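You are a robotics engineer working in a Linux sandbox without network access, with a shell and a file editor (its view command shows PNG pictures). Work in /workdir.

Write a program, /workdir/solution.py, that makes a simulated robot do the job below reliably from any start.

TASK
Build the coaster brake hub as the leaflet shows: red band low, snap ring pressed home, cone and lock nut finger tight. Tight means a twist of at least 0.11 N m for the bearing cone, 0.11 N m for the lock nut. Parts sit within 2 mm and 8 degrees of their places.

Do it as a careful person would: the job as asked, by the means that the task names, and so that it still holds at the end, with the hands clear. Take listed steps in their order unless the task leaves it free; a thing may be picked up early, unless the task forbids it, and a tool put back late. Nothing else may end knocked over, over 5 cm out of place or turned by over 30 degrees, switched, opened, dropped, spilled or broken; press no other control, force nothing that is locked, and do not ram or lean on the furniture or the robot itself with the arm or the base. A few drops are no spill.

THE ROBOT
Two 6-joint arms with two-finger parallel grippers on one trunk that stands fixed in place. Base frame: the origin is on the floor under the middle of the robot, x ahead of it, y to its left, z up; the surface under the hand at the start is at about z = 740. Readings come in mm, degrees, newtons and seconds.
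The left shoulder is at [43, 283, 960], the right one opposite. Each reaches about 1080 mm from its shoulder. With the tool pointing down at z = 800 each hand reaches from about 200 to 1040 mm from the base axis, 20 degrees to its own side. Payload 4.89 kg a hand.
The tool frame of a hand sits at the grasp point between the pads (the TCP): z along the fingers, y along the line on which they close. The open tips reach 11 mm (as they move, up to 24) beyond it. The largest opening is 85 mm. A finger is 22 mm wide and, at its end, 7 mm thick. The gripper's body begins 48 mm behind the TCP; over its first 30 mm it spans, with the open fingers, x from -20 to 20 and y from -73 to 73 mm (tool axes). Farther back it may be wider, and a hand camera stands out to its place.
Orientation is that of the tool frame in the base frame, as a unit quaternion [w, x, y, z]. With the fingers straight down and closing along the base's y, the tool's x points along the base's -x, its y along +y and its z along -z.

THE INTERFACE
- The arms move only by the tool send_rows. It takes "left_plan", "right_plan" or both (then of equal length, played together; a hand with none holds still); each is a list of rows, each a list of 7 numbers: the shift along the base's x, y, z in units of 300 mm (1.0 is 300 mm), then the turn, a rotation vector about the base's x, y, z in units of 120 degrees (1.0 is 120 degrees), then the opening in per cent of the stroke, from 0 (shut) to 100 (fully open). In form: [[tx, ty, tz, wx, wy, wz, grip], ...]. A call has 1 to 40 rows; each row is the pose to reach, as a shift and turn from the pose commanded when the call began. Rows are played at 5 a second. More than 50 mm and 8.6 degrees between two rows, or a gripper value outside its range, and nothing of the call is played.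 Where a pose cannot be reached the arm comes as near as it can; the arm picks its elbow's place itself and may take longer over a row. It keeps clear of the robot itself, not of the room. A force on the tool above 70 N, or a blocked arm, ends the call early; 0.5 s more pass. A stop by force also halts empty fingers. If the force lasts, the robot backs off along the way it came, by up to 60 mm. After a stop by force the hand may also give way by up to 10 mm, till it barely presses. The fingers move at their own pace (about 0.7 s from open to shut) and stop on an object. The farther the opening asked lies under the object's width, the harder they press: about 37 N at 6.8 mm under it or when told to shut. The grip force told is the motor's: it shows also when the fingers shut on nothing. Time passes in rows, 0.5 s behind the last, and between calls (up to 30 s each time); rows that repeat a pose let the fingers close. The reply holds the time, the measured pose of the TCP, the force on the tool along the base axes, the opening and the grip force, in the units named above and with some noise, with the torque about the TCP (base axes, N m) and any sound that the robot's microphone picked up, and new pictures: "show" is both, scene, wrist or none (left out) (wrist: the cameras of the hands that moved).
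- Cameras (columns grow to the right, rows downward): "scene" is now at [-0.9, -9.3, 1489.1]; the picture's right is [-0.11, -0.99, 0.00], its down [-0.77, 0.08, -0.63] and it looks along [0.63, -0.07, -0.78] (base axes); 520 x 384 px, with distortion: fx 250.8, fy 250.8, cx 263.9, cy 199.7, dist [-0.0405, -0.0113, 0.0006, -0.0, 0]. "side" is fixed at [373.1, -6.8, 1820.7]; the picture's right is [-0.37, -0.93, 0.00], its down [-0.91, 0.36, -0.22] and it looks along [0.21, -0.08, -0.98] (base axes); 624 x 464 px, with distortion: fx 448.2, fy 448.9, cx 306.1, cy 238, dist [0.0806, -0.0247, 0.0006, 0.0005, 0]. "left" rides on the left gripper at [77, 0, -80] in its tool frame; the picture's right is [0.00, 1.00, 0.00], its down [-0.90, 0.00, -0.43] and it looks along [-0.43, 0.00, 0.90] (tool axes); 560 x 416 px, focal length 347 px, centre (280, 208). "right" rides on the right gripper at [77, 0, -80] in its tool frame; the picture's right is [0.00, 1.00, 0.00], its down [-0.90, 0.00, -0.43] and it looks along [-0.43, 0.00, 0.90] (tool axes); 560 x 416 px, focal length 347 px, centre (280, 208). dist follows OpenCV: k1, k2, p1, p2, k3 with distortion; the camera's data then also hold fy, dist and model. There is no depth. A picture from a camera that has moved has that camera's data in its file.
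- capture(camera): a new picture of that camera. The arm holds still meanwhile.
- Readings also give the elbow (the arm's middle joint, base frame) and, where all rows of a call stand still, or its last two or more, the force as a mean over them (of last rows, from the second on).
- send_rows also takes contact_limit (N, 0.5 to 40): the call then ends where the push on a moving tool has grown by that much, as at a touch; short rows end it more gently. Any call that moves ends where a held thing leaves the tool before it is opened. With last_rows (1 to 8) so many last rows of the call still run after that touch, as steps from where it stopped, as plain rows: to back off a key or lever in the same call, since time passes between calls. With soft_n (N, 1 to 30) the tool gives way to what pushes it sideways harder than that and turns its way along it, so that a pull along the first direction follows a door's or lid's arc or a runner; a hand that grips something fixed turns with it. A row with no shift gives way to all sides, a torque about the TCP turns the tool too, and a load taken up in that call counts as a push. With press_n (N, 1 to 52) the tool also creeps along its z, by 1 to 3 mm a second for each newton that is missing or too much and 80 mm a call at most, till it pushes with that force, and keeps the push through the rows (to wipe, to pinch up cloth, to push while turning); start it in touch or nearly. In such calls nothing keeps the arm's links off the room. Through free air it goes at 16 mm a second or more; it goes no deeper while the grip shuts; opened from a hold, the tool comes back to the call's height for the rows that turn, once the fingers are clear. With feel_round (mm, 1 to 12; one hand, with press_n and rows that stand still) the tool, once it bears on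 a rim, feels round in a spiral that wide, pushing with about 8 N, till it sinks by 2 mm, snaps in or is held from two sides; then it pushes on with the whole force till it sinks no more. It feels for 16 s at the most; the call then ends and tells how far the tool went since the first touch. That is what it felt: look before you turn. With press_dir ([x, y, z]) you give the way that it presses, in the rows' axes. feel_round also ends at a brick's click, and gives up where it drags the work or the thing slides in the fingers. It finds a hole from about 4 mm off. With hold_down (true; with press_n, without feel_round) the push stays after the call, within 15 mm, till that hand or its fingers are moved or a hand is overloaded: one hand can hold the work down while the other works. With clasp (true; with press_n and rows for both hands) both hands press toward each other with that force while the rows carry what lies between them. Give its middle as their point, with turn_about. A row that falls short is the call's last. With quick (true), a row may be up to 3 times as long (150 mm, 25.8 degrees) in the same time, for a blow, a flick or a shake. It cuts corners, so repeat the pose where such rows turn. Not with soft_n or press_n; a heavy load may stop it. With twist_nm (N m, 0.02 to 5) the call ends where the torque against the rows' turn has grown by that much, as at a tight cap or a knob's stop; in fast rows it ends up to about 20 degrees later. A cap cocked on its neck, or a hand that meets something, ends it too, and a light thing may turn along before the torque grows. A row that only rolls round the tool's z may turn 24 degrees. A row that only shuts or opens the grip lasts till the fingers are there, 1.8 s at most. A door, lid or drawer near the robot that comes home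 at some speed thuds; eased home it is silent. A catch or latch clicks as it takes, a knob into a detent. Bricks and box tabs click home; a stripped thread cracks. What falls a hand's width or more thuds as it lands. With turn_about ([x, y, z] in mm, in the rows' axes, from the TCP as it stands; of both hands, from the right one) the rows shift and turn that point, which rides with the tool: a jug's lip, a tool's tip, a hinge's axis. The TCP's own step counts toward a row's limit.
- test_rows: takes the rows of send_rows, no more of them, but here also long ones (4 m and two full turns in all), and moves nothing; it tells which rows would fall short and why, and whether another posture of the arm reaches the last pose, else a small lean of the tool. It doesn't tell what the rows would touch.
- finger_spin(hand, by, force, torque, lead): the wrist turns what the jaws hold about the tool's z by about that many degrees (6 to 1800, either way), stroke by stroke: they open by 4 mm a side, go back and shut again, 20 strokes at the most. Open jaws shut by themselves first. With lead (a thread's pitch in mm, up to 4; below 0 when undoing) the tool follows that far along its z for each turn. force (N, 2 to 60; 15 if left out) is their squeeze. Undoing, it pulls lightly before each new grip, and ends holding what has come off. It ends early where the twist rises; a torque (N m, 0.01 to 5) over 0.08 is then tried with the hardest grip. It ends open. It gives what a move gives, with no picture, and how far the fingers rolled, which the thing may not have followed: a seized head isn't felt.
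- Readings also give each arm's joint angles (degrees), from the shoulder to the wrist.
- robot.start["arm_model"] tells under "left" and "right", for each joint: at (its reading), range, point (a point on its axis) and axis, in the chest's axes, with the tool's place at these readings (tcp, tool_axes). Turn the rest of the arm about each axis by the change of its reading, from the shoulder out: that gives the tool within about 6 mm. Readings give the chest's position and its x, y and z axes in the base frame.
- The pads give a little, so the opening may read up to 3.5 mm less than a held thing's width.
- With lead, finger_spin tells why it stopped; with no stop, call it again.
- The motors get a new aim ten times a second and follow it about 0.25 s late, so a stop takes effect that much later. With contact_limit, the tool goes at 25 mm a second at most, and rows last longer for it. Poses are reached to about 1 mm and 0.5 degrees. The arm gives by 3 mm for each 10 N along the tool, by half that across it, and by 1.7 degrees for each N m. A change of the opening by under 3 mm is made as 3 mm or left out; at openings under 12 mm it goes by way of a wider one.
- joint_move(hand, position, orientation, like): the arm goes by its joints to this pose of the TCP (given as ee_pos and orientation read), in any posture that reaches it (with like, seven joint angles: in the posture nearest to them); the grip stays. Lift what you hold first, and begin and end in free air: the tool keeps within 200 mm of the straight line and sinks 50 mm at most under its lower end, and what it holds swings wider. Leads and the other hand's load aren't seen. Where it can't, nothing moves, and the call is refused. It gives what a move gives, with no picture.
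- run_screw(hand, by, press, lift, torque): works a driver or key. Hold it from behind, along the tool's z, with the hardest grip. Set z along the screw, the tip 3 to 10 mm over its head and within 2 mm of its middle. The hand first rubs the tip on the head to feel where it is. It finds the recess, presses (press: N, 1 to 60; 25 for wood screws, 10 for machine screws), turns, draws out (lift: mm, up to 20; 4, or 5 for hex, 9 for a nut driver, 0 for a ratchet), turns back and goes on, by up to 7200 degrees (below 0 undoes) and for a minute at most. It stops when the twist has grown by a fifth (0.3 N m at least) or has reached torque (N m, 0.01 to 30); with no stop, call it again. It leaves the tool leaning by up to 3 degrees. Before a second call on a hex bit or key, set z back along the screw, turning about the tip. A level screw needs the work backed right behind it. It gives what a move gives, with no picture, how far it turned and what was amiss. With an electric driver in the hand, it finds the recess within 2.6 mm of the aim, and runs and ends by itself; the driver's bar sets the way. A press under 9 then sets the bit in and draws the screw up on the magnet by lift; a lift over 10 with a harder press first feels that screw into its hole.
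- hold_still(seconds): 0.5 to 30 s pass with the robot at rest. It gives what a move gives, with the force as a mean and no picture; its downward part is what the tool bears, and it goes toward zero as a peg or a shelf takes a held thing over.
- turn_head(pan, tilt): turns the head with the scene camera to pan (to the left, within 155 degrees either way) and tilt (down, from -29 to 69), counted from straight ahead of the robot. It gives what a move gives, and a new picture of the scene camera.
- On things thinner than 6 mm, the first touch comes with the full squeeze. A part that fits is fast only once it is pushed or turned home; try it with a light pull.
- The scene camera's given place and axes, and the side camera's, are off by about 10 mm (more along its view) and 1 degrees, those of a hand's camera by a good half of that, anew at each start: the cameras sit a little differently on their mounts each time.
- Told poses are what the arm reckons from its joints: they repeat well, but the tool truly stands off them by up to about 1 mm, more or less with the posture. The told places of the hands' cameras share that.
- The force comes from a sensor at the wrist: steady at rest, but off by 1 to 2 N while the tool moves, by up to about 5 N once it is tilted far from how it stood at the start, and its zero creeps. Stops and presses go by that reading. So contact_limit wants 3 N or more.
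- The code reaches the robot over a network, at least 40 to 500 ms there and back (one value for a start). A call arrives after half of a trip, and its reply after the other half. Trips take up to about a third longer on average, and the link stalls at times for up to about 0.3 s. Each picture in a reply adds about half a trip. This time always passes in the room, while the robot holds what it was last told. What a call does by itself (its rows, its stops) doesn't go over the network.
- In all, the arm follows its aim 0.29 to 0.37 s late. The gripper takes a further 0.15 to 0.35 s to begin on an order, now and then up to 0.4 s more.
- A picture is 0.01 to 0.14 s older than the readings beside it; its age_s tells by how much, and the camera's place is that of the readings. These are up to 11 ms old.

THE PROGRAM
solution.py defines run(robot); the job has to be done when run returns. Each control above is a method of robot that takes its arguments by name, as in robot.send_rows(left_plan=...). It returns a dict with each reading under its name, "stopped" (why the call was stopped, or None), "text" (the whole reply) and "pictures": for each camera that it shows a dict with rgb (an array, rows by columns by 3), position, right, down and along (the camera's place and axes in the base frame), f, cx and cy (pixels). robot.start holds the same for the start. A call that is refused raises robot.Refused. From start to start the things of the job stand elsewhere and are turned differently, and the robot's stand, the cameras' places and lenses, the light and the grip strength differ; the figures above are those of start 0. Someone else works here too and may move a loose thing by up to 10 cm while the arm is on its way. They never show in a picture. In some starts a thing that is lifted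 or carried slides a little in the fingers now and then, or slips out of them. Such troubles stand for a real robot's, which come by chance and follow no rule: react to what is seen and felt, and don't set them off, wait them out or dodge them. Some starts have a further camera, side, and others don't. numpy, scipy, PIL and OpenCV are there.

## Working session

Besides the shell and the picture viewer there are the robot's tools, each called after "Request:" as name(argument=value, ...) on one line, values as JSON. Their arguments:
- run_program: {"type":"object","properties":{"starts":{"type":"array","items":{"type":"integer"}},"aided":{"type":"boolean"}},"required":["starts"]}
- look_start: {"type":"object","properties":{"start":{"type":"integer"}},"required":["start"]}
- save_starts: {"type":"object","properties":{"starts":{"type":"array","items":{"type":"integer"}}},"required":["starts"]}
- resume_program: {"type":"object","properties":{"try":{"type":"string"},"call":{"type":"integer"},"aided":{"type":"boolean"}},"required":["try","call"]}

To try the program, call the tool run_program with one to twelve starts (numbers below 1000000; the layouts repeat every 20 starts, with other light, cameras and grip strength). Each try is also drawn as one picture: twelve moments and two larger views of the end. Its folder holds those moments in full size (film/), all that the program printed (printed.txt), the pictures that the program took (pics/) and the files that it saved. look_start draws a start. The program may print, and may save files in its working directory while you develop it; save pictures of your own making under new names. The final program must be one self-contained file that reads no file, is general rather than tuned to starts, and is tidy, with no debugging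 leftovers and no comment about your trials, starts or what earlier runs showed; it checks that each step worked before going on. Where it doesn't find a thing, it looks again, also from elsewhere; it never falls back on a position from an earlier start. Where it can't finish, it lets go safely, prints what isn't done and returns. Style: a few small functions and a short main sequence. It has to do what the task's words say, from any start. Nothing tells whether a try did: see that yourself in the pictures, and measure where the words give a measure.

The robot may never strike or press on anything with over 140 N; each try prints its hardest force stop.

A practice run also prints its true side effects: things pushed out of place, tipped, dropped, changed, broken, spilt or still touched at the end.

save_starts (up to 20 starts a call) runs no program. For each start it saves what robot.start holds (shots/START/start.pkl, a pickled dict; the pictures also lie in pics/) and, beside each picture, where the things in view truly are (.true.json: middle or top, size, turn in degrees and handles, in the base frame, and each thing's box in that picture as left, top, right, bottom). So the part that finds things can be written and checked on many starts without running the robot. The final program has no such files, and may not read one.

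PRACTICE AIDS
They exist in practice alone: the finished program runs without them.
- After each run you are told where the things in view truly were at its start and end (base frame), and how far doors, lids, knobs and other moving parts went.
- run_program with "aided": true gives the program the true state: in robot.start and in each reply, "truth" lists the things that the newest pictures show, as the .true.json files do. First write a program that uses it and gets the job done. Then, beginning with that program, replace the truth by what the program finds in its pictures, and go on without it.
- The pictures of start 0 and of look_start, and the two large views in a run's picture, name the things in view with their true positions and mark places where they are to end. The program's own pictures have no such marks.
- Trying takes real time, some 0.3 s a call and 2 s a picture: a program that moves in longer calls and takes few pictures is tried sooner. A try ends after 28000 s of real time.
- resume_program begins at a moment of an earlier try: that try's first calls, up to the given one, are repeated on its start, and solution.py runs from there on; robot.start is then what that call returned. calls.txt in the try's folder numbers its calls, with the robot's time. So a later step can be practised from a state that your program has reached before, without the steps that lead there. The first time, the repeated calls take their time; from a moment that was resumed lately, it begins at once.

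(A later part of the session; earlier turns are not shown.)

Request:
run_program(starts=[120,121,122,123,124,126,129,133])

```text
start 120: the program ran to its end; ended at 1636 s after 591 calls; force stops 0; side effects: none; picture: runs/063_start120/film.png
truly, at the start (base frame, mm): large dust cover middle [503.0, 59.0, 764.0], turned -88.0 degrees; large ball ring middle [499.0, 149.0, 765.0], turned -88.0 degrees; clutch spring middle [462.0, -23.0, 747.0], turned 69.0 degrees; brake shoe middle [674.0, -195.0, 753.0], turned 10.0 degrees; brake shoe middle [780.0, -304.0, 753.0], turned 52.0 degrees; clutch cone middle [755.0, -73.0, 752.0], turned -117.0 degrees; hub shell middle [734.0, -491.0, 775.0], turned -154.0 degrees; large ball ring middle [669.0, 151.0, 765.0], turned -88.0 degrees; driver middle [596.0, -217.0, 760.0], turned -105.0 degrees; small dust cover middle [586.0, 238.0, 763.0], turned -88.0 degrees; hub sprocket middle [598.0, 63.0, 765.0], turned -88.0 degrees; small ball ring middle [589.0, 153.0, 764.0], turned -88.0 degrees; snap ring middle [496.0, 234.0, 764.0], turned -88.0 degrees; bearing cone middle [745.0, -370.0, 745.0], turned -168.0 degrees; lock nut middle [494.0, -512.0, 762.0], turned -83.0 degrees; hub parts board middle [573.0, -437.0, 754.0], turned -83.0 degrees
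truly, at the end (base frame, mm): large dust cover middle [550.0, -161.0, 776.0], turned -165.0 degrees; large ball ring middle [549.0, -160.0, 781.0], turned -120.0 degrees; clutch spring middle [550.0, -160.0, 803.0], turned 52.0 degrees; brake shoe middle [541.0, -160.0, 798.0], turned 88.0 degrees; brake shoe middle [559.0, -160.0, 798.0], turned -91.0 degrees; clutch cone middle [550.0, -160.0, 819.0], turned -72.0 degrees; hub shell middle [550.0, -160.0, 813.0], turned -122.0 degrees; large ball ring middle [549.0, -160.0, 847.0], turned -104.0 degrees; driver middle [550.0, -160.0, 844.0], turned -66.0 degrees; small dust cover middle [550.0, -160.0, 855.0], turned -133.0 degrees; hub sprocket middle [549.0, -160.0, 858.0], turned -66.0 degrees; small ball ring middle [549.0, -160.0, 863.0], turned -136.0 degrees; snap ring middle [550.0, -160.0, 861.0], turned -164.0 degrees; bearing cone middle [550.0, -160.0, 872.0], turned -136.0 degrees; lock nut middle [550.0, -160.0, 882.0], turned -14.0 degrees; hub parts board middle [573.0, -437.0, 754.0], turned -83.0 degrees
The hub is built.

start 121: the program ran to its end; ended at 1581 s after 671 calls; force stops 0; side effects: none; picture: runs/063_start121/film.png
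truly, at the start (base frame, mm): large dust cover middle [546.0, 148.0, 764.0], turned -74.0 degrees; large ball ring middle [522.0, 234.0, 765.0], turned -74.0 degrees; clutch spring middle [744.0, -403.0, 747.0], turned -145.0 degrees; brake shoe middle [713.0, -446.0, 753.0], turned 63.0 degrees; brake shoe middle [876.0, -127.0, 753.0], turned 98.0 degrees; clutch cone middle [619.0, -103.0, 758.0], turned 143.0 degrees; hub shell middle [608.0, -404.0, 775.0], turned -106.0 degrees; large ball ring middle [686.0, 276.0, 765.0], turned -74.0 degrees; driver middle [684.0, 33.0, 756.0], turned 95.0 degrees; small dust cover middle [585.0, 341.0, 763.0], turned -74.0 degrees; hub sprocket middle [638.0, 174.0, 765.0], turned -74.0 degrees; small ball ring middle [608.0, 259.0, 764.0], turned -74.0 degrees; snap ring middle [498.0, 316.0, 764.0], turned -74.0 degrees; bearing cone middle [772.0, -58.0, 745.0], turned -69.0 degrees; lock nut middle [664.0, -328.0, 762.0], turned -88.0 degrees; ring board middle [602.0, 255.0, 753.0], turned -74.0 degrees
truly, at the end (base frame, mm): large dust cover middle [650.0, -60.0, 776.0], turned 13.0 degrees; large ball ring middle [650.0, -60.0, 781.0], turned -32.0 degrees; clutch spring middle [650.0, -60.0, 803.0], turned -113.0 degrees; brake shoe middle [641.0, -60.0, 798.0], turned 90.0 degrees; brake shoe middle [659.0, -60.0, 798.0], turned -89.0 degrees; hub shell middle [650.0, -59.0, 813.0], turned -74.0 degrees; large ball ring middle [651.0, -60.0, 847.0], turned -108.0 degrees; driver middle [651.0, -60.0, 844.0], turned 37.0 degrees; small dust cover middle [651.0, -61.0, 855.0], turned -30.0 degrees; hub sprocket middle [651.0, -60.0, 858.0], turned -82.0 degrees; small ball ring middle [650.0, -60.0,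 863.0], turned -91.0 degrees; snap ring middle [651.0, -60.0, 861.0], turned -121.0 degrees; bearing cone middle [650.0, -60.0, 872.0], turned -82.0 degrees; lock nut middle [650.0, -60.0, 882.0], turned -75.0 degrees
Trouble: no snap ring is to be seen.
The hub is built.

start 122: the program ran to its end; ended at 1663 s after 610 calls; force stops 0; side effects: none; picture: runs/063_start122/film.png
truly, at the start (base frame, mm): large dust cover middle [641.0, 157.0, 764.0], turned -74.0 degrees; large ball ring middle [617.0, 244.0, 765.0], turned -74.0 degrees; brake shoe middle [631.0, -355.0, 753.0], turned 34.0 degrees; brake shoe middle [665.0, -238.0, 753.0], turned -39.0 degrees; clutch cone middle [610.0, -12.0, 752.0], turned -93.0 degrees; hub shell middle [756.0, 21.0, 778.0], turned -125.0 degrees; large ball ring middle [782.0, 285.0, 765.0], turned -74.0 degrees; driver middle [847.0, 61.0, 760.0], turned -126.0 degrees; small dust cover middle [681.0, 350.0, 763.0], turned -74.0 degrees; hub sprocket middle [733.0, 183.0, 765.0], turned -74.0 degrees; small ball ring middle [704.0, 268.0, 764.0], turned -74.0 degrees; snap ring middle [594.0, 326.0, 764.0], turned -74.0 degrees; bearing cone middle [851.0, -239.0, 757.0], turned -146.0 degrees; lock nut middle [717.0, -314.0, 762.0], turned -91.0 degrees; hub parts board middle [805.0, -251.0, 754.0], turned -91.0 degrees
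truly, at the end (base frame, mm): large dust cover middle [700.0, -10.0, 776.0], turned 164.0 degrees; large ball ring middle [701.0, -10.0, 781.0], turned -61.0 degrees; brake shoe middle [709.0, -10.0, 798.0], turned -90.0 degrees; brake shoe middle [691.0, -10.0, 798.0], turned 88.0 degrees; clutch cone middle [700.0, -10.0, 819.0], turned -92.0 degrees; hub shell middle [701.0, -10.0, 813.0], turned -154.0 degrees; large ball ring middle [701.0, -10.0, 847.0], turned -108.0 degrees; driver middle [700.0, -10.0, 844.0], turned -136.0 degrees; small dust cover middle [700.0, -10.0, 855.0], turned -118.0 degrees; hub sprocket middle [700.0, -10.0, 858.0], turned -135.0 degrees; small ball ring middle [700.0, -11.0, 863.0], turned -91.0 degrees; snap ring middle [700.0, -10.0, 861.0], turned -29.0 degrees; bearing cone middle [700.0, -10.0, 872.0], turned -113.0 degrees; lock nut middle [700.0, -10.0, 882.0], turned -60.0 degrees
The hub is built.

start 123: the program ran to its end; ended at 1590 s after 643 calls; force stops 0; side effects: none; picture: runs/063_start123/film.png
truly, at the start (base frame, mm): large dust cover middle [605.0, 62.0, 764.0], turned -60.0 degrees; large ball ring middle [561.0, 141.0, 765.0], turned -60.0 degrees; clutch spring middle [711.0, -42.0, 747.0], turned 33.0 degrees; brake shoe middle [678.0, -336.0, 765.0], turned 91.0 degrees; brake shoe middle [511.0, -462.0, 753.0], turned 164.0 degrees; clutch cone middle [453.0, -372.0, 752.0], turned 4.0 degrees; hub shell middle [646.0, -77.0, 775.0], turned -49.0 degrees; large ball ring middle [711.0, 220.0, 765.0], turned -60.0 degrees; driver middle [548.0, -214.0, 772.0], turned -28.0 degrees; small dust cover middle [597.0, 259.0, 763.0], turned -60.0 degrees; hub sprocket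 middle [688.0, 109.0, 765.0], turned -60.0 degrees; small ball ring middle [639.0, 185.0, 764.0], turned -60.0 degrees; snap ring middle [519.0, 214.0, 764.0], turned -60.0 degrees; bearing cone middle [452.0, -284.0, 745.0], turned -15.0 degrees; lock nut middle [563.0, -382.0, 762.0], turned -85.0 degrees; ring board middle [634.0, 179.0, 753.0], turned -60.0 degrees
truly, at the end (base frame, mm): large dust cover middle [550.0, -110.0, 776.0], turned -106.0 degrees; large ball ring middle [550.0, -110.0, 781.0], turned -89.0 degrees; clutch spring middle [549.0, -110.0, 803.0], turned 65.0 degrees; brake shoe middle [541.0, -110.0, 798.0], turned 89.0 degrees; brake shoe middle [560.0, -109.0, 798.0], turned -89.0 degrees; clutch cone middle [550.0, -110.0, 819.0], turned 35.0 degrees; hub shell middle [550.0, -110.0, 813.0], turned -50.0 degrees; large ball ring middle [550.0, -110.0, 847.0], turned -88.0 degrees; driver middle [550.0, -111.0, 844.0], turned -24.0 degrees; small dust cover middle [550.0, -111.0, 855.0], turned -119.0 degrees; hub sprocket middle [550.0, -111.0, 858.0], turned -23.0 degrees; small ball ring middle [550.0, -110.0, 863.0], turned -73.0 degrees; snap ring middle [550.0, -111.0, 861.0], turned -75.0 degrees; bearing cone middle [550.0, -110.0, 872.0], turned 5.0 degrees; lock nut middle [550.0, -110.0, 882.0], turned -75.0 degrees
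The hub is built.

start 124: the program ran to its end; ended at 1781 s after 787 calls; force stops 0; side effects: none; picture: runs/063_start124/film.png
truly, at the start (base frame, mm): large dust cover middle [601.0, 174.0, 764.0], turned -64.0 degrees; large ball ring middle [562.0, 255.0, 765.0], turned -64.0 degrees; clutch spring middle [611.0, -343.0, 748.0], turned 0.0 degrees; brake shoe middle [442.0, -204.0, 753.0], turned -84.0 degrees; brake shoe middle [650.0, -165.0, 765.0], turned 69.0 degrees; clutch cone middle [610.0, -46.0, 755.0], turned -95.0 degrees; hub shell middle [738.0, -188.0, 776.0], turned -35.0 degrees; large ball ring middle [717.0, 325.0, 765.0], turned -64.0 degrees; driver middle [451.0, -85.0, 760.0], turned 74.0 degrees; small dust cover middle [605.0, 371.0, 763.0], turned -64.0 degrees; hub sprocket middle [687.0, 216.0, 765.0], turned -64.0 degrees; small ball ring middle [643.0, 295.0, 764.0], turned -64.0 degrees; snap ring middle [524.0, 331.0, 764.0], turned -64.0 degrees; bearing cone middle [581.0, -437.0, 745.0], turned 93.0 degrees; lock nut middle [504.0, -278.0, 762.0], turned -89.0 degrees; ring board middle [637.0, 289.0, 753.0], turned -64.0 degrees
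truly, at the end (base frame, mm): large dust cover middle [550.0, -10.0, 776.0], turned -91.0 degrees; large ball ring middle [550.0, -10.0, 781.0], turned -74.0 degrees; clutch spring middle [551.0, -10.0, 803.0], turned -90.0 degrees; brake shoe middle [560.0, -9.0, 798.0], turned -86.0 degrees; brake shoe middle [541.0, -10.0, 798.0], turned 90.0 degrees; clutch cone middle [550.0, -10.0, 819.0], turned -28.0 degrees; hub shell middle [550.0, -10.0, 813.0], turned -8.0 degrees; large ball ring middle [550.0, -10.0, 847.0], turned -104.0 degrees; driver middle [551.0, -10.0, 844.0], turned 127.0 degrees; small dust cover middle [550.0, -10.0, 855.0], turned -119.0 degrees; hub sprocket middle [550.0, -10.0, 858.0], turned -113.0 degrees; small ball ring middle [550.0, -11.0, 863.0], turned -76.0 degrees; snap ring middle [551.0, -10.0, 861.0], turned -119.0 degrees; bearing cone middle [550.0, -10.0, 872.0], turned 141.0 degrees; lock nut middle [550.0, -10.0, 882.0], turned -59.0 degrees
Trouble: the driver is no longer where it was.
Trouble: the driver is not between the fingers.
The hub is built.

start 126: the program ran to its end; ended at 2384 s after 858 calls; force stops 0; side effects: none; picture: runs/063_start126/film.png
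truly, at the start (base frame, mm): large dust cover middle [506.0, 296.0, 764.0], turned -119.0 degrees; large ball ring middle [550.0, 374.0, 765.0], turned -119.0 degrees; clutch spring middle [852.0, -305.0, 747.0], turned -75.0 degrees; brake shoe middle [699.0, 52.0, 747.0], turned -95.0 degrees; brake shoe middle [727.0, -343.0, 747.0], turned -6.0 degrees; clutch cone middle [809.0, -91.0, 755.0], turned -147.0 degrees; hub shell middle [830.0, -239.0, 780.0], turned 33.0 degrees; large ball ring middle [696.0, 287.0, 765.0], turned -119.0 degrees; driver middle [780.0, 78.0, 760.0], turned -176.0 degrees; small dust cover middle [670.0, 405.0, 763.0], turned -119.0 degrees; hub sprocket middle [589.0, 250.0, 765.0], turned -119.0 degrees; small ball ring middle [629.0, 331.0, 764.0], turned -119.0 degrees; snap ring middle [592.0, 449.0, 764.0], turned -119.0 degrees; bearing cone middle [818.0, 24.0, 745.0], turned 7.0 degrees; lock nut middle [591.0, -278.0, 762.0], turned -90.0 degrees; hub parts board middle [679.0, -213.0, 754.0], turned -90.0 degrees
truly, at the end (base frame, mm): large dust cover middle [650.0, 40.0, 776.0], turned -165.0 degrees; large ball ring middle [651.0, 40.0, 781.0], turned 130.0 degrees; clutch spring middle [651.0, 40.0, 803.0], turned -30.0 degrees; brake shoe middle [660.0, 40.0, 798.0], turned -90.0 degrees; brake shoe middle [641.0, 40.0, 798.0], turned 88.0 degrees; clutch cone middle [651.0, 40.0, 819.0], turned -40.0 degrees; hub shell middle [651.0, 39.0, 813.0], turned 63.0 degrees; large ball ring middle [650.0, 40.0, 847.0], turned -136.0 degrees; driver middle [651.0, 40.0, 844.0], turned -176.0 degrees; small dust cover middle [650.0, 40.0, 855.0], turned -106.0 degrees; hub sprocket middle [651.0, 40.0, 858.0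], turned -177.0 degrees; small ball ring middle [650.0, 40.0, 863.0], turned -106.0 degrees; snap ring middle [651.0, 40.0, 861.0], turned -149.0 degrees; bearing cone middle [650.0, 40.0, 872.0], turned 10.0 degrees; lock nut middle [650.0, 40.0, 882.0], turned -60.0 degrees
Trouble: the left arm was stopped: stopped in row 16 (left hand): the held thing left the tool; the commanded pose is now the measured one.
Trouble: the left arm was stopped: stopped in row 20 (left hand): the held thing left the tool; the commanded pose is now the measured one.
The hub is built.

start 129: the program ran to its end; ended at 1740 s after 691 calls; force stops 0; side effects: none; picture: runs/063_start129/film.png
truly, at the start (base frame, mm): large dust cover middle [630.0, 177.0, 764.0], turned -92.0 degrees; large ball ring middle [633.0, 267.0, 765.0], turned -92.0 degrees; clutch spring middle [582.0, 36.0, 747.0], turned -152.0 degrees; brake shoe middle [831.0, 89.0, 753.0], turned 161.0 degrees; brake shoe middle [566.0, -107.0, 753.0], turned -122.0 degrees; clutch cone middle [847.0, -20.0, 752.0], turned 2.0 degrees; hub shell middle [696.0, -376.0, 769.0], turned 178.0 degrees; large ball ring middle [803.0, 257.0, 765.0], turned -92.0 degrees; driver middle [887.0, -176.0, 772.0], turned 80.0 degrees; small dust cover middle [725.0, 349.0, 763.0], turned -92.0 degrees; hub sprocket middle [725.0, 174.0, 765.0], turned -92.0 degrees; small ball ring middle [723.0, 264.0, 764.0], turned -92.0 degrees; snap ring middle [635.0, 352.0, 764.0], turned -92.0 degrees; bearing cone middle [558.0, -198.0, 745.0], turned 55.0 degrees; lock nut middle [667.0, -235.0, 762.0], turned -99.0 degrees; hub parts board middle [764.0, -185.0, 754.0], turned -99.0 degrees
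truly, at the end (base frame, mm): large dust cover middle [650.0, 40.0, 776.0], turned -122.0 degrees; large ball ring middle [650.0, 39.0, 781.0], turned -135.0 degrees; clutch spring middle [649.0, 39.0, 803.0], turned 104.0 degrees; brake shoe middle [659.0, 40.0, 798.0], turned -90.0 degrees; brake shoe middle [640.0, 41.0, 798.0], turned 85.0 degrees; clutch cone middle [650.0, 39.0, 819.0], turned -101.0 degrees; hub shell middle [649.0, 40.0, 813.0], turned 116.0 degrees; large ball ring middle [650.0, 39.0, 847.0], turned -106.0 degrees; driver middle [650.0, 39.0, 844.0], turned 106.0 degrees; small dust cover middle [651.0, 39.0, 855.0], turned -104.0 degrees; hub sprocket middle [650.0, 39.0, 858.0], turned -134.0 degrees; small ball ring middle [651.0, 39.0, 863.0], turned -105.0 degrees; snap ring middle [650.0, 39.0, 861.0], turned -107.0 degrees; bearing cone middle [650.0, 40.0, 872.0], turned 75.0 degrees; lock nut middle [650.0, 40.0, 882.0], turned -61.0 degrees
Trouble: no brake shoe is to be seen.
The hub is built.

start 133: the program ran to its end; ended at 2131 s after 802 calls; force stops 0; side effects: none; picture: runs/063_start133/film.png
truly, at the start (base frame, mm): large dust cover middle [570.0, 109.0, 764.0], turned -80.0 degrees; large ball ring middle [555.0, 197.0, 765.0], turned -80.0 degrees; clutch spring middle [432.0, 95.0, 747.0], turned 43.0 degrees; brake shoe middle [536.0, -104.0, 759.0], turned -10.0 degrees; brake shoe middle [478.0, -362.0, 747.0], turned -78.0 degrees; clutch cone middle [748.0, -127.0, 752.0], turned -164.0 degrees; hub shell middle [635.0, -347.0, 787.0], turned -38.0 degrees; large ball ring middle [723.0, 221.0, 765.0], turned -80.0 degrees; driver middle [440.0, -233.0, 760.0], turned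 -60.0 degrees; small dust cover middle [629.0, 296.0, 763.0], turned -80.0 degrees; hub sprocket middle [663.0, 125.0, 765.0], turned -80.0 degrees; small ball ring middle [643.0, 212.0, 764.0], turned -80.0 degrees; snap ring middle [540.0, 281.0, 764.0], turned -80.0 degrees; bearing cone middle [779.0, -328.0, 745.0], turned 172.0 degrees; lock nut middle [540.0, -387.0, 762.0], turned -88.0 degrees; ring board middle [636.0, 209.0, 753.0], turned -80.0 degrees
truly, at the end (base frame, mm): large dust cover middle [550.0, -60.0, 776.0], turned -105.0 degrees; large ball ring middle [550.0, -60.0, 781.0], turned -72.0 degrees; clutch spring middle [550.0, -60.0, 803.0], turned 43.0 degrees; brake shoe middle [541.0, -60.0, 798.0], turned 90.0 degrees; brake shoe middle [559.0, -60.0, 798.0], turned -89.0 degrees; clutch cone middle [550.0, -60.0, 819.0], turned -120.0 degrees; hub shell middle [550.0, -60.0, 813.0], turned -7.0 degrees; large ball ring middle [550.0, -60.0, 847.0], turned -106.0 degrees; driver middle [550.0, -61.0, 844.0], turned -45.0 degrees; small dust cover middle [551.0, -60.0, 855.0], turned -120.0 degrees; hub sprocket middle [551.0, -60.0, 858.0], turned -45.0 degrees; small ball ring middle [550.0, -60.0, 863.0], turned 120.0 degrees; snap ring middle [550.0, -61.0, 861.0], turned -120.0 degrees; bearing cone middle [550.0, -60.0, 872.0], turned -33.0 degrees; lock nut middle [550.0, -60.0, 882.0], turned -60.0 degrees
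Trouble: the bearing cone does not take the thread this way up.
The hub is built.
```

```bash
cd /workdir && md5sum solution.py final_063.py; cat ver.py; python3 ver.py 063_start120:550,-160 063_start121:650,-60 063_start122:700,-10 063_start123:550,-110
```

```text
e0a8aefae2246b0e43e683f1baa7f2d2  solution.py
e0a8aefae2246b0e43e683f1baa7f2d2  final_063.py
"""python3 ver.py RUN:x,y ... -> v/m.png: per run one row of close-ups of the axle, taken after parts were put on"""
import sys,glob,json,cv2,numpy as np
rows=[]
for a in sys.argv[1:]:
    run,xy=a.split(':'); x,y=map(float,xy.split(','))
    C=[]
    for f in sorted(glob.glob(f'runs/{run}/pics/*.json')):
        if not ('left' in f or 'right' in f): continue
        j=json.load(open(f)); e=np.array(j['position']); R=np.array([j['right'],j['down'],j['along']])
        p=R@(np.array([x,y,818.])-e)
        if p[2]<90 or p[2]>240: continue
        u=p[:2]/p[2]*j['f']+[j['cx'],j['cy']]
        if abs(u[0]-280)>50 or not 60<u[1]<300 or R[2,2]<-0.93: continue
        im=cv2.imread(f[:-4]+'png'); s=p[2]/j['f']*0.85
        c=cv2.warpAffine(im,np.array([[s*1.5,0,60-u[0]*s*1.5],[0,s*1.5,80-u[1]*s*1.5]]),(120,160))
        c=np.uint8(255*(c/255.)**0.7); cv2.putText(c,f.split('/')[-1][:3],(2,12),0,0.4,(0,255,255),1); C.append(c)
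    C=C[6:]
    C=[C[int(k)] for k in np.linspace(0,len(C)-1,12)]
    r=np.hstack(C); cv2.putText(r,run,(2,155),0,0.4,(255,255,255),1); rows.append(r)
cv2.imwrite('v/m.png',np.vstack(rows))
```

View /workdir/v/m.png

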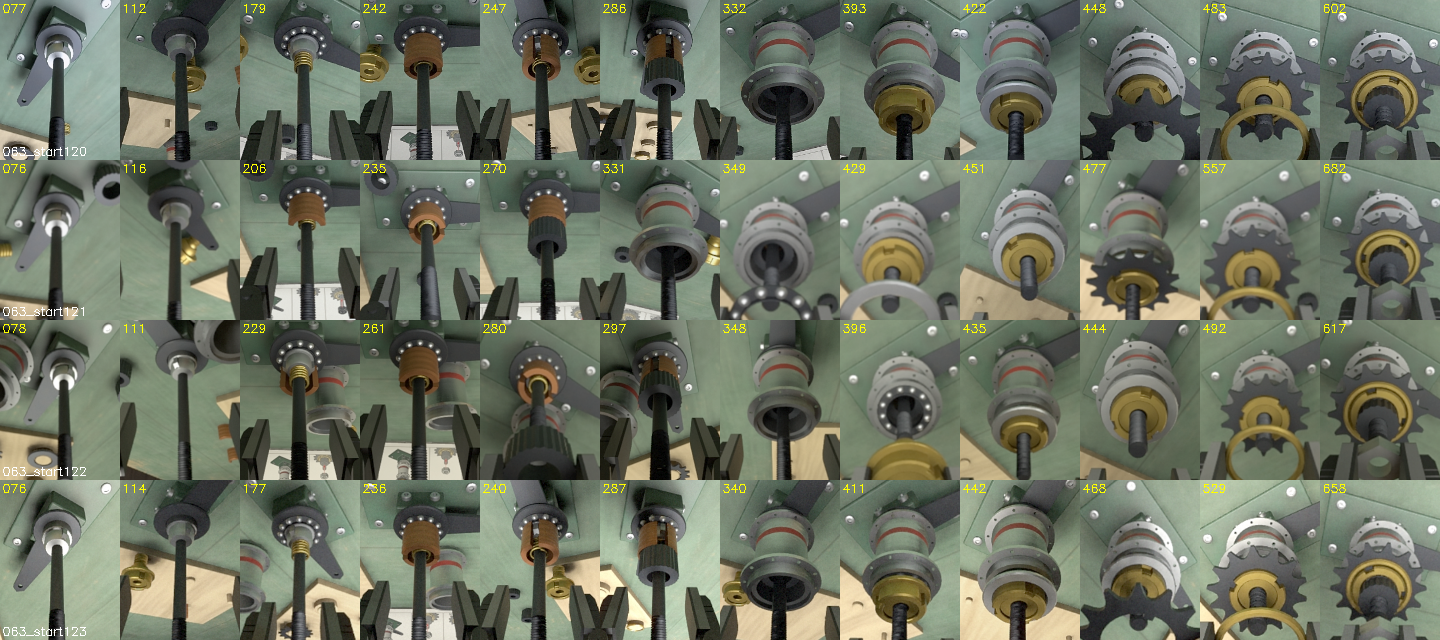

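```bash
cd /workdir && python3 ver.py 063_start124:550,-10 063_start126:650,40 063_start129:650,40 063_start133:550,-60; for s in 120 121 122 123 124 126 129 133; do echo $s $(grep -c finger_spin runs/063_start$s/calls.txt); done; tail -5 runs/063_start120/calls.txt | cut -c1-250
```

```text
120 7
121 7
122 7
123 7
124 7
126 7
129 7
133 11
587 1626.6 s send_rows
588 1628.4 s send_rows
589 1631.2 s send_rows
590 1634.5 s send_rows
591 1636.1 s send_rows
```

View /workdir/v/m.png

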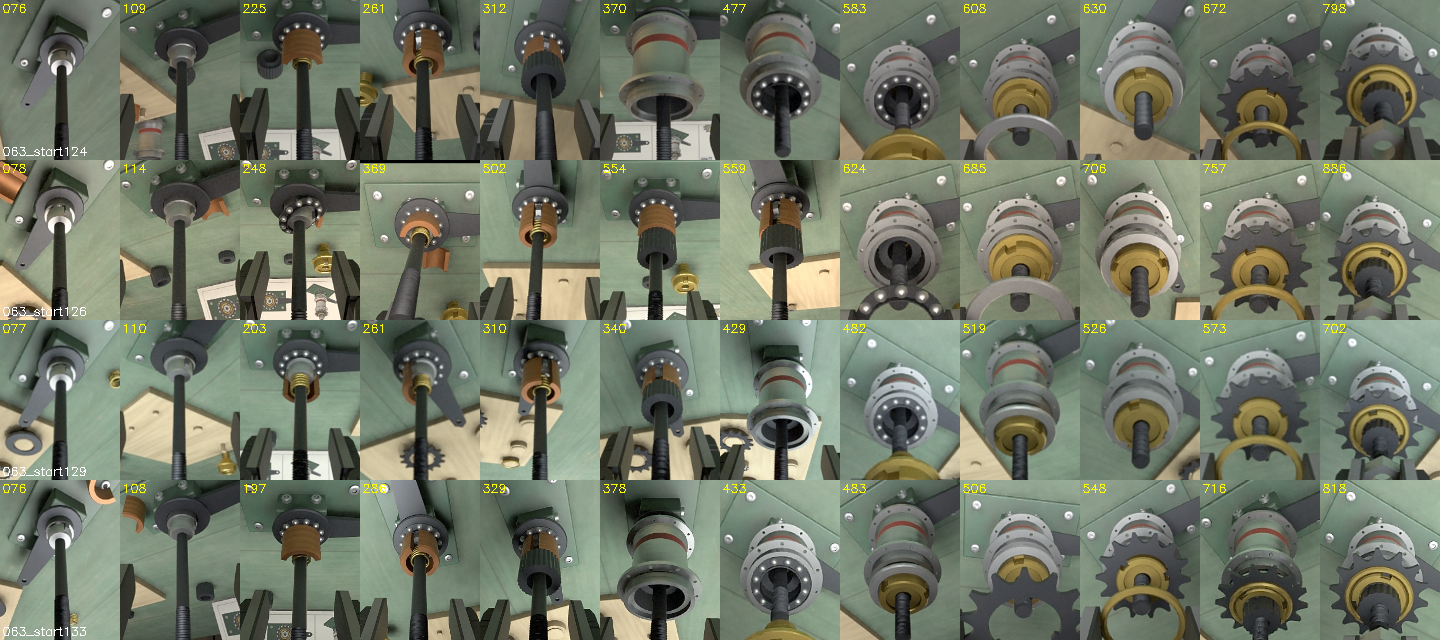

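Request:
run_program(starts=[125,127,128,130,131,132])

```text
start 125: the program ran to its end; ended at 1783 s after 768 calls; force stops 0; side effects: none; picture: runs/064_start125/film.png
truly, at the start (base frame, mm): large dust cover middle [584.0, 175.0, 764.0], turned -73.0 degrees; large ball ring middle [558.0, 261.0, 765.0], turned -73.0 degrees; clutch spring middle [470.0, -129.0, 747.0], turned 146.0 degrees; brake shoe middle [579.0, -187.0, 765.0], turned 149.0 degrees; brake shoe middle [510.0, -224.0, 765.0], turned 111.0 degrees; clutch cone middle [778.0, -273.0, 752.0], turned 30.0 degrees; hub shell middle [625.0, -85.0, 775.0], turned -85.0 degrees; large ball ring middle [722.0, 306.0, 765.0], turned -73.0 degrees; driver middle [677.0, -375.0, 760.0], turned 143.0 degrees; small dust cover middle [619.0, 369.0, 763.0], turned -73.0 degrees; hub sprocket middle [675.0, 203.0, 765.0], turned -73.0 degrees; small ball ring middle [644.0, 288.0, 764.0], turned -73.0 degrees; snap ring middle [533.0, 342.0, 764.0], turned -73.0 degrees; bearing cone middle [331.0, -207.0, 745.0], turned 41.0 degrees; lock nut middle [525.0, -290.0, 762.0], turned -90.0 degrees; hub parts board middle [612.0, -225.0, 754.0], turned -90.0 degrees
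truly, at the end (base frame, mm): large dust cover middle [550.0, -10.0, 776.0], turned -104.0 degrees; large ball ring middle [550.0, -10.0, 781.0], turned -74.0 degrees; clutch spring middle [550.0, -9.0, 803.0], turned 162.0 degrees; brake shoe middle [560.0, -10.0, 798.0], turned -89.0 degrees; brake shoe middle [541.0, -10.0, 798.0], turned 90.0 degrees; clutch cone middle [550.0, -9.0, 819.0], turned 77.0 degrees; hub shell middle [550.0, -10.0, 813.0], turned -66.0 degrees; large ball ring middle [550.0, -10.0, 847.0], turned 93.0 degrees; driver middle [551.0, -10.0, 844.0], turned -172.0 degrees; small dust cover middle [551.0, -9.0, 855.0], turned -120.0 degrees; hub sprocket middle [551.0, -9.0, 858.0], turned -52.0 degrees; small ball ring middle [550.0, -9.0, 863.0], turned -73.0 degrees; snap ring middle [551.0, -10.0, 861.0], turned -125.0 degrees; bearing cone middle [550.0, -10.0, 872.0], turned 59.0 degrees; lock nut middle [550.0, -10.0, 882.0], turned -60.0 degrees
Trouble: the left arm was stopped: stopped in row 7 (left hand): the held thing left the tool; the commanded pose is now the measured one.
Trouble: the large ball ring is not between the fingers.
The hub is built.

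start 127: the program ran to its end; ended at 2409 s after 1212 calls; force stops 0; side effects: none; picture: runs/064_start127/film.png
truly, at the start (base frame, mm): large dust cover middle [467.0, -37.0, 764.0], turned -82.0 degrees; large ball ring middle [455.0, 53.0, 765.0], turned -82.0 degrees; clutch spring middle [766.0, -259.0, 747.0], turned 23.0 degrees; brake shoe middle [644.0, -392.0, 765.0], turned -112.0 degrees; brake shoe middle [594.0, -438.0, 765.0], turned -73.0 degrees; clutch cone middle [763.0, -62.0, 752.0], turned 12.0 degrees; hub shell middle [438.0, -377.0, 775.0], turned 16.0 degrees; large ball ring middle [624.0, 70.0, 765.0], turned -82.0 degrees; driver middle [601.0, -517.0, 760.0], turned -98.0 degrees; small dust cover middle [533.0, 149.0, 763.0], turned -82.0 degrees; hub sprocket middle [561.0, -24.0, 765.0], turned -82.0 degrees; small ball ring middle [544.0, 64.0, 764.0], turned -82.0 degrees; snap ring middle [444.0, 137.0, 764.0], turned -82.0 degrees; bearing cone middle [584.0, -157.0, 751.0], turned 35.0 degrees; lock nut middle [555.0, -419.0, 762.0], turned -87.0 degrees; ring board middle [537.0, 61.0, 753.0], turned -82.0 degrees
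truly, at the end (base frame, mm): large dust cover middle [550.0, -160.0, 776.0], turned -146.0 degrees; large ball ring middle [551.0, -159.0, 781.0], turned -118.0 degrees; clutch spring middle [550.0, -161.0, 803.0], turned 23.0 degrees; brake shoe middle [560.0, -159.0, 798.0], turned -89.0 degrees; brake shoe middle [541.0, -159.0, 798.0], turned 88.0 degrees; clutch cone middle [550.0, -160.0, 819.0], turned 71.0 degrees; hub shell middle [551.0, -159.0, 813.0], turned 48.0 degrees; large ball ring middle [551.0, -160.0, 847.0], turned -102.0 degrees; driver middle [550.0, -159.0, 844.0], turned -54.0 degrees; small dust cover middle [551.0, -159.0, 855.0], turned -128.0 degrees; hub sprocket middle [550.0, -159.0, 858.0], turned -52.0 degrees; small ball ring middle [802.0, -189.0, 751.0], turned 157.0 degrees; snap ring middle [550.0, -159.0, 861.0], turned -74.0 degrees; bearing cone middle [584.0, -157.0, 751.0], turned 35.0 degrees; lock nut middle [555.0, -419.0, 762.0], turned -87.0 degrees
Trouble: the right arm was stopped: stopped in row 10 (right hand): the held thing left the tool; the commanded pose is now the measured one.
Trouble: no small ball ring is to be seen.
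Trouble: no small ball ring is to be seen.
Trouble: no small ball ring is to be seen.
Trouble: no small ball ring is to be seen.
Trouble: no small ball ring is to be seen.
Trouble: no small ball ring is to be seen.
Trouble: no small ball ring is to be seen.
Trouble: no small ball ring is to be seen.
Trouble: no small ball ring is to be seen.
Not done: small ball ring, bearing cone, lock nut.

start 128: the program ran to its end; ended at 2615 s after 1000 calls; force stops 0; side effects: none; picture: runs/064_start128/film.png
truly, at the start (base frame, mm): large dust cover middle [497.0, 81.0, 764.0], turned -73.0 degrees; large ball ring middle [472.0, 168.0, 765.0], turned -73.0 degrees; clutch spring middle [667.0, -224.0, 759.0], turned -168.0 degrees; brake shoe middle [713.0, -252.0, 747.0], turned -64.0 degrees; brake shoe middle [553.0, -311.0, 765.0], turned 58.0 degrees; clutch cone middle [778.0, -49.0, 752.0], turned 168.0 degrees; hub shell middle [691.0, -61.0, 775.0], turned -10.0 degrees; large ball ring middle [636.0, 212.0, 765.0], turned -73.0 degrees; driver middle [539.0, -33.0, 760.0], turned -36.0 degrees; small dust cover middle [534.0, 275.0, 763.0], turned -73.0 degrees; hub sprocket middle [588.0, 109.0, 765.0], turned -73.0 degrees; small ball ring middle [558.0, 193.0, 764.0], turned -73.0 degrees; snap ring middle [447.0, 249.0, 764.0], turned -73.0 degrees; bearing cone middle [810.0, -117.0, 745.0], turned 96.0 degrees; lock nut middle [551.0, -428.0, 762.0], turned -64.0 degrees; ring board middle [551.0, 189.0, 753.0], turned -73.0 degrees
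truly, at the end (base frame, mm): large dust cover middle [600.0, -110.0, 776.0], turned -149.0 degrees; large ball ring middle [600.0, -110.0, 847.0], turned -118.0 degrees; clutch spring middle [600.0, -110.0, 803.0], turned -81.0 degrees; brake shoe middle [609.0, -110.0, 798.0], turned -88.0 degrees; brake shoe middle [591.0, -110.0, 798.0], turned 91.0 degrees; clutch cone middle [600.0, -110.0, 819.0], turned -133.0 degrees; hub shell middle [600.0, -110.0, 813.0], turned -5.0 degrees; large ball ring middle [600.0, -110.0, 781.0], turned -84.0 degrees; driver middle [601.0, -111.0, 844.0], turned -36.0 degrees; small dust cover middle [601.0, -111.0, 855.0], turned -115.0 degrees; hub sprocket middle [600.0, -111.0, 858.0], turned -156.0 degrees; small ball ring middle [601.0, -111.0, 863.0], turned -119.0 degrees; snap ring middle [601.0, -111.0, 861.0], turned -74.0 degrees; bearing cone middle [600.0, -110.0, 872.0], turned 98.0 degrees; lock nut middle [600.0, -110.0, 882.0], turned -14.0 degrees
Trouble: the right arm was stopped: stopped in row 7 (right hand): the held thing left the tool; the commanded pose is now the measured one.
Trouble: the brake shoe is no longer where it was.
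Trouble: the right arm was stopped: stopped in row 10 (right hand): the held thing left the tool; the commanded pose is now the measured one.
Trouble: the large ball ring does not lie on its seat.
The hub is built.

start 130: the program ran to its end; ended at 2149 s after 825 calls; force stops 0; side effects: none; picture: runs/064_start130/film.png
truly, at the start (base frame, mm): large dust cover middle [609.0, 228.0, 764.0], turned -66.0 degrees; large ball ring middle [572.0, 311.0, 765.0], turned -66.0 degrees; clutch spring middle [517.0, 53.0, 747.0], turned 31.0 degrees; brake shoe middle [549.0, -43.0, 753.0], turned 139.0 degrees; brake shoe middle [489.0, -102.0, 747.0], turned -7.0 degrees; clutch cone middle [749.0, 32.0, 752.0], turned 68.0 degrees; hub shell middle [656.0, 25.0, 778.0], turned 47.0 degrees; large ball ring middle [730.0, 375.0, 765.0], turned -66.0 degrees; driver middle [689.0, -306.0, 760.0], turned 110.0 degrees; small dust cover middle [620.0, 425.0, 763.0], turned -66.0 degrees; hub sprocket middle [696.0, 267.0, 765.0], turned -66.0 degrees; small ball ring middle [655.0, 347.0, 764.0], turned -66.0 degrees; snap ring middle [538.0, 389.0, 764.0], turned -66.0 degrees; bearing cone middle [550.0, -197.0, 757.0], turned -18.0 degrees; lock nut middle [496.0, -315.0, 762.0], turned -71.0 degrees; hub parts board middle [558.0, -225.0, 754.0], turned -71.0 degrees
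truly, at the end (base frame, mm): large dust cover middle [600.0, 39.0, 776.0], turned 164.0 degrees; large ball ring middle [601.0, 39.0, 781.0], turned -153.0 degrees; clutch spring middle [600.0, 39.0, 803.0], turned -73.0 degrees; brake shoe middle [610.0, 39.0, 798.0], turned -90.0 degrees; brake shoe middle [591.0, 40.0, 798.0], turned 89.0 degrees; clutch cone middle [600.0, 40.0, 819.0], turned -6.0 degrees; hub shell middle [601.0, 40.0, 813.0], turned -112.0 degrees; large ball ring middle [601.0, 40.0, 847.0], turned -97.0 degrees; driver middle [601.0, 40.0, 844.0], turned 134.0 degrees; small dust cover middle [601.0, 40.0, 855.0], turned -116.0 degrees; hub sprocket middle [601.0, 40.0, 858.0], turned -106.0 degrees; small ball ring middle [600.0, 40.0, 863.0], turned -59.0 degrees; snap ring middle [601.0, 40.0, 861.0], turned -123.0 degrees; bearing cone middle [600.0, 40.0, 872.0], turned -1.0 degrees; lock nut middle [600.0, 40.0, 882.0], turned -60.0 degrees
Trouble: the hub shell is no longer where it was.
Trouble: the left arm was stopped: stopped in row 10 (left hand): the held thing left the tool; the commanded pose is now the measured one.
Trouble: the left arm was stopped: stopped in row 5 (left hand): the held thing left the tool; the commanded pose is now the measured one.
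The hub is built.

start 131: the program ran to its end; ended at 2012 s after 767 calls; force stops 0; side effects: coaster balls1 on the floor; picture: runs/064_start131/film.png
truly, at the start (base frame, mm): large dust cover middle [551.0, 9.0, 764.0], turned -63.0 degrees; large ball ring middle [510.0, 90.0, 765.0], turned -63.0 degrees; clutch spring middle [571.0, -486.0, 759.0], turned -80.0 degrees; brake shoe middle [485.0, -114.0, 753.0], turned 95.0 degrees; brake shoe middle [485.0, -441.0, 753.0], turned -3.0 degrees; clutch cone middle [537.0, -161.0, 752.0], turned -16.0 degrees; hub shell middle [784.0, -142.0, 775.0], turned 146.0 degrees; large ball ring middle [663.0, 163.0, 765.0], turned -63.0 degrees; driver middle [752.0, -219.0, 760.0], turned -171.0 degrees; small dust cover middle [551.0, 206.0, 763.0], turned -63.0 degrees; hub sprocket middle [635.0, 53.0, 765.0], turned -63.0 degrees; small ball ring middle [590.0, 131.0, 764.0], turned -63.0 degrees; snap ring middle [471.0, 165.0, 764.0], turned -63.0 degrees; bearing cone middle [570.0, -352.0, 757.0], turned 9.0 degrees; lock nut middle [535.0, -455.0, 762.0], turned -110.0 degrees; ring board middle [584.0, 125.0, 753.0], turned -63.0 degrees
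truly, at the end (base frame, mm): large dust cover middle [600.0, -160.0, 776.0], turned -134.0 degrees; large ball ring middle [600.0, -161.0, 781.0], turned -74.0 degrees; clutch spring middle [600.0, -160.0, 803.0], turned -36.0 degrees; brake shoe middle [609.0, -161.0, 798.0], turned -93.0 degrees; brake shoe middle [591.0, -161.0, 798.0], turned 92.0 degrees; clutch cone middle [600.0, -160.0, 819.0], turned 10.0 degrees; hub shell middle [601.0, -161.0, 813.0], turned 149.0 degrees; large ball ring middle [-507.0, 1020.0, 20.0], turned -49.0 degrees; driver middle [752.0, -219.0, 760.0], turned -171.0 degrees; small dust cover middle [551.0, 206.0, 763.0], turned -63.0 degrees; hub sprocket middle [635.0, 53.0, 765.0], turned -63.0 degrees; small ball ring middle [590.0, 131.0, 764.0], turned -63.0 degrees; snap ring middle [471.0, 165.0, 764.0], turned -63.0 degrees; bearing cone middle [570.0, -352.0, 757.0], turned 9.0 degrees; lock nut middle [535.0, -455.0, 762.0], turned -110.0 degrees
Trouble: the right arm was stopped: stopped in row 12 (right hand): the held thing left the tool; the commanded pose is now the measured one.
Trouble: the left arm finds no place to look from.
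Trouble: the left arm finds no place to look from.
Trouble: the left arm finds no place to look from.
Trouble: the left arm finds no place to look from.
Trouble: the left arm finds no place to look from.
Trouble: the left arm finds no place to look from.
Trouble: the left arm finds no place to look from.
Trouble: the left arm finds no place to look from.
Trouble: the left arm finds no place to look from.
Not done: large ball ring, driver, small dust cover, hub sprocket, snap ring, small ball ring, bearing cone, lock nut.

start 132: the program ran to its end; ended at 1691 s after 660 calls; force stops 0; side effects: none; picture: runs/064_start132/film.png
truly, at the start (base frame, mm): large dust cover middle [642.0, 144.0, 764.0], turned -85.0 degrees; large ball ring middle [635.0, 234.0, 765.0], turned -85.0 degrees; clutch spring middle [523.0, -84.0, 747.0], turned 65.0 degrees; brake shoe middle [589.0, -148.0, 753.0], turned 157.0 degrees; brake shoe middle [503.0, -173.0, 753.0], turned -149.0 degrees; clutch cone middle [501.0, -127.0, 752.0], turned 164.0 degrees; hub shell middle [706.0, -238.0, 787.0], turned 78.0 degrees; large ball ring middle [804.0, 243.0, 765.0], turned -85.0 degrees; driver middle [717.0, -10.0, 760.0], turned 157.0 degrees; small dust cover middle [717.0, 326.0, 763.0], turned -85.0 degrees; hub sprocket middle [737.0, 152.0, 765.0], turned -85.0 degrees; small ball ring middle [724.0, 242.0, 764.0], turned -85.0 degrees; snap ring middle [628.0, 319.0, 764.0], turned -85.0 degrees; bearing cone middle [597.0, -239.0, 757.0], turned -56.0 degrees; lock nut middle [575.0, -340.0, 762.0], turned -90.0 degrees; ring board middle [717.0, 238.0, 753.0], turned -85.0 degrees
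truly, at the end (base frame, mm): large dust cover middle [600.0, -60.0, 776.0], turned -123.0 degrees; large ball ring middle [600.0, -60.0, 781.0], turned -120.0 degrees; clutch spring middle [600.0, -60.0, 803.0], turned 68.0 degrees; brake shoe middle [609.0, -60.0, 798.0], turned -90.0 degrees; brake shoe middle [591.0, -60.0, 798.0], turned 91.0 degrees; clutch cone middle [600.0, -60.0, 819.0], turned 179.0 degrees; hub shell middle [600.0, -60.0, 813.0], turned 94.0 degrees; large ball ring middle [600.0, -60.0, 847.0], turned -107.0 degrees; driver middle [601.0, -60.0, 844.0], turned 145.0 degrees; small dust cover middle [601.0, -60.0, 855.0], turned -114.0 degrees; hub sprocket middle [600.0, -60.0, 858.0], turned -96.0 degrees; small ball ring middle [600.0, -61.0, 863.0], turned -91.0 degrees; snap ring middle [601.0, -60.0, 861.0], turned -121.0 degrees; bearing cone middle [600.0, -60.0, 872.0], turned -41.0 degrees; lock nut middle [600.0, -60.0, 882.0], turned -75.0 degrees
Trouble: the clutch spring is no longer where it was.
The hub is built.
```

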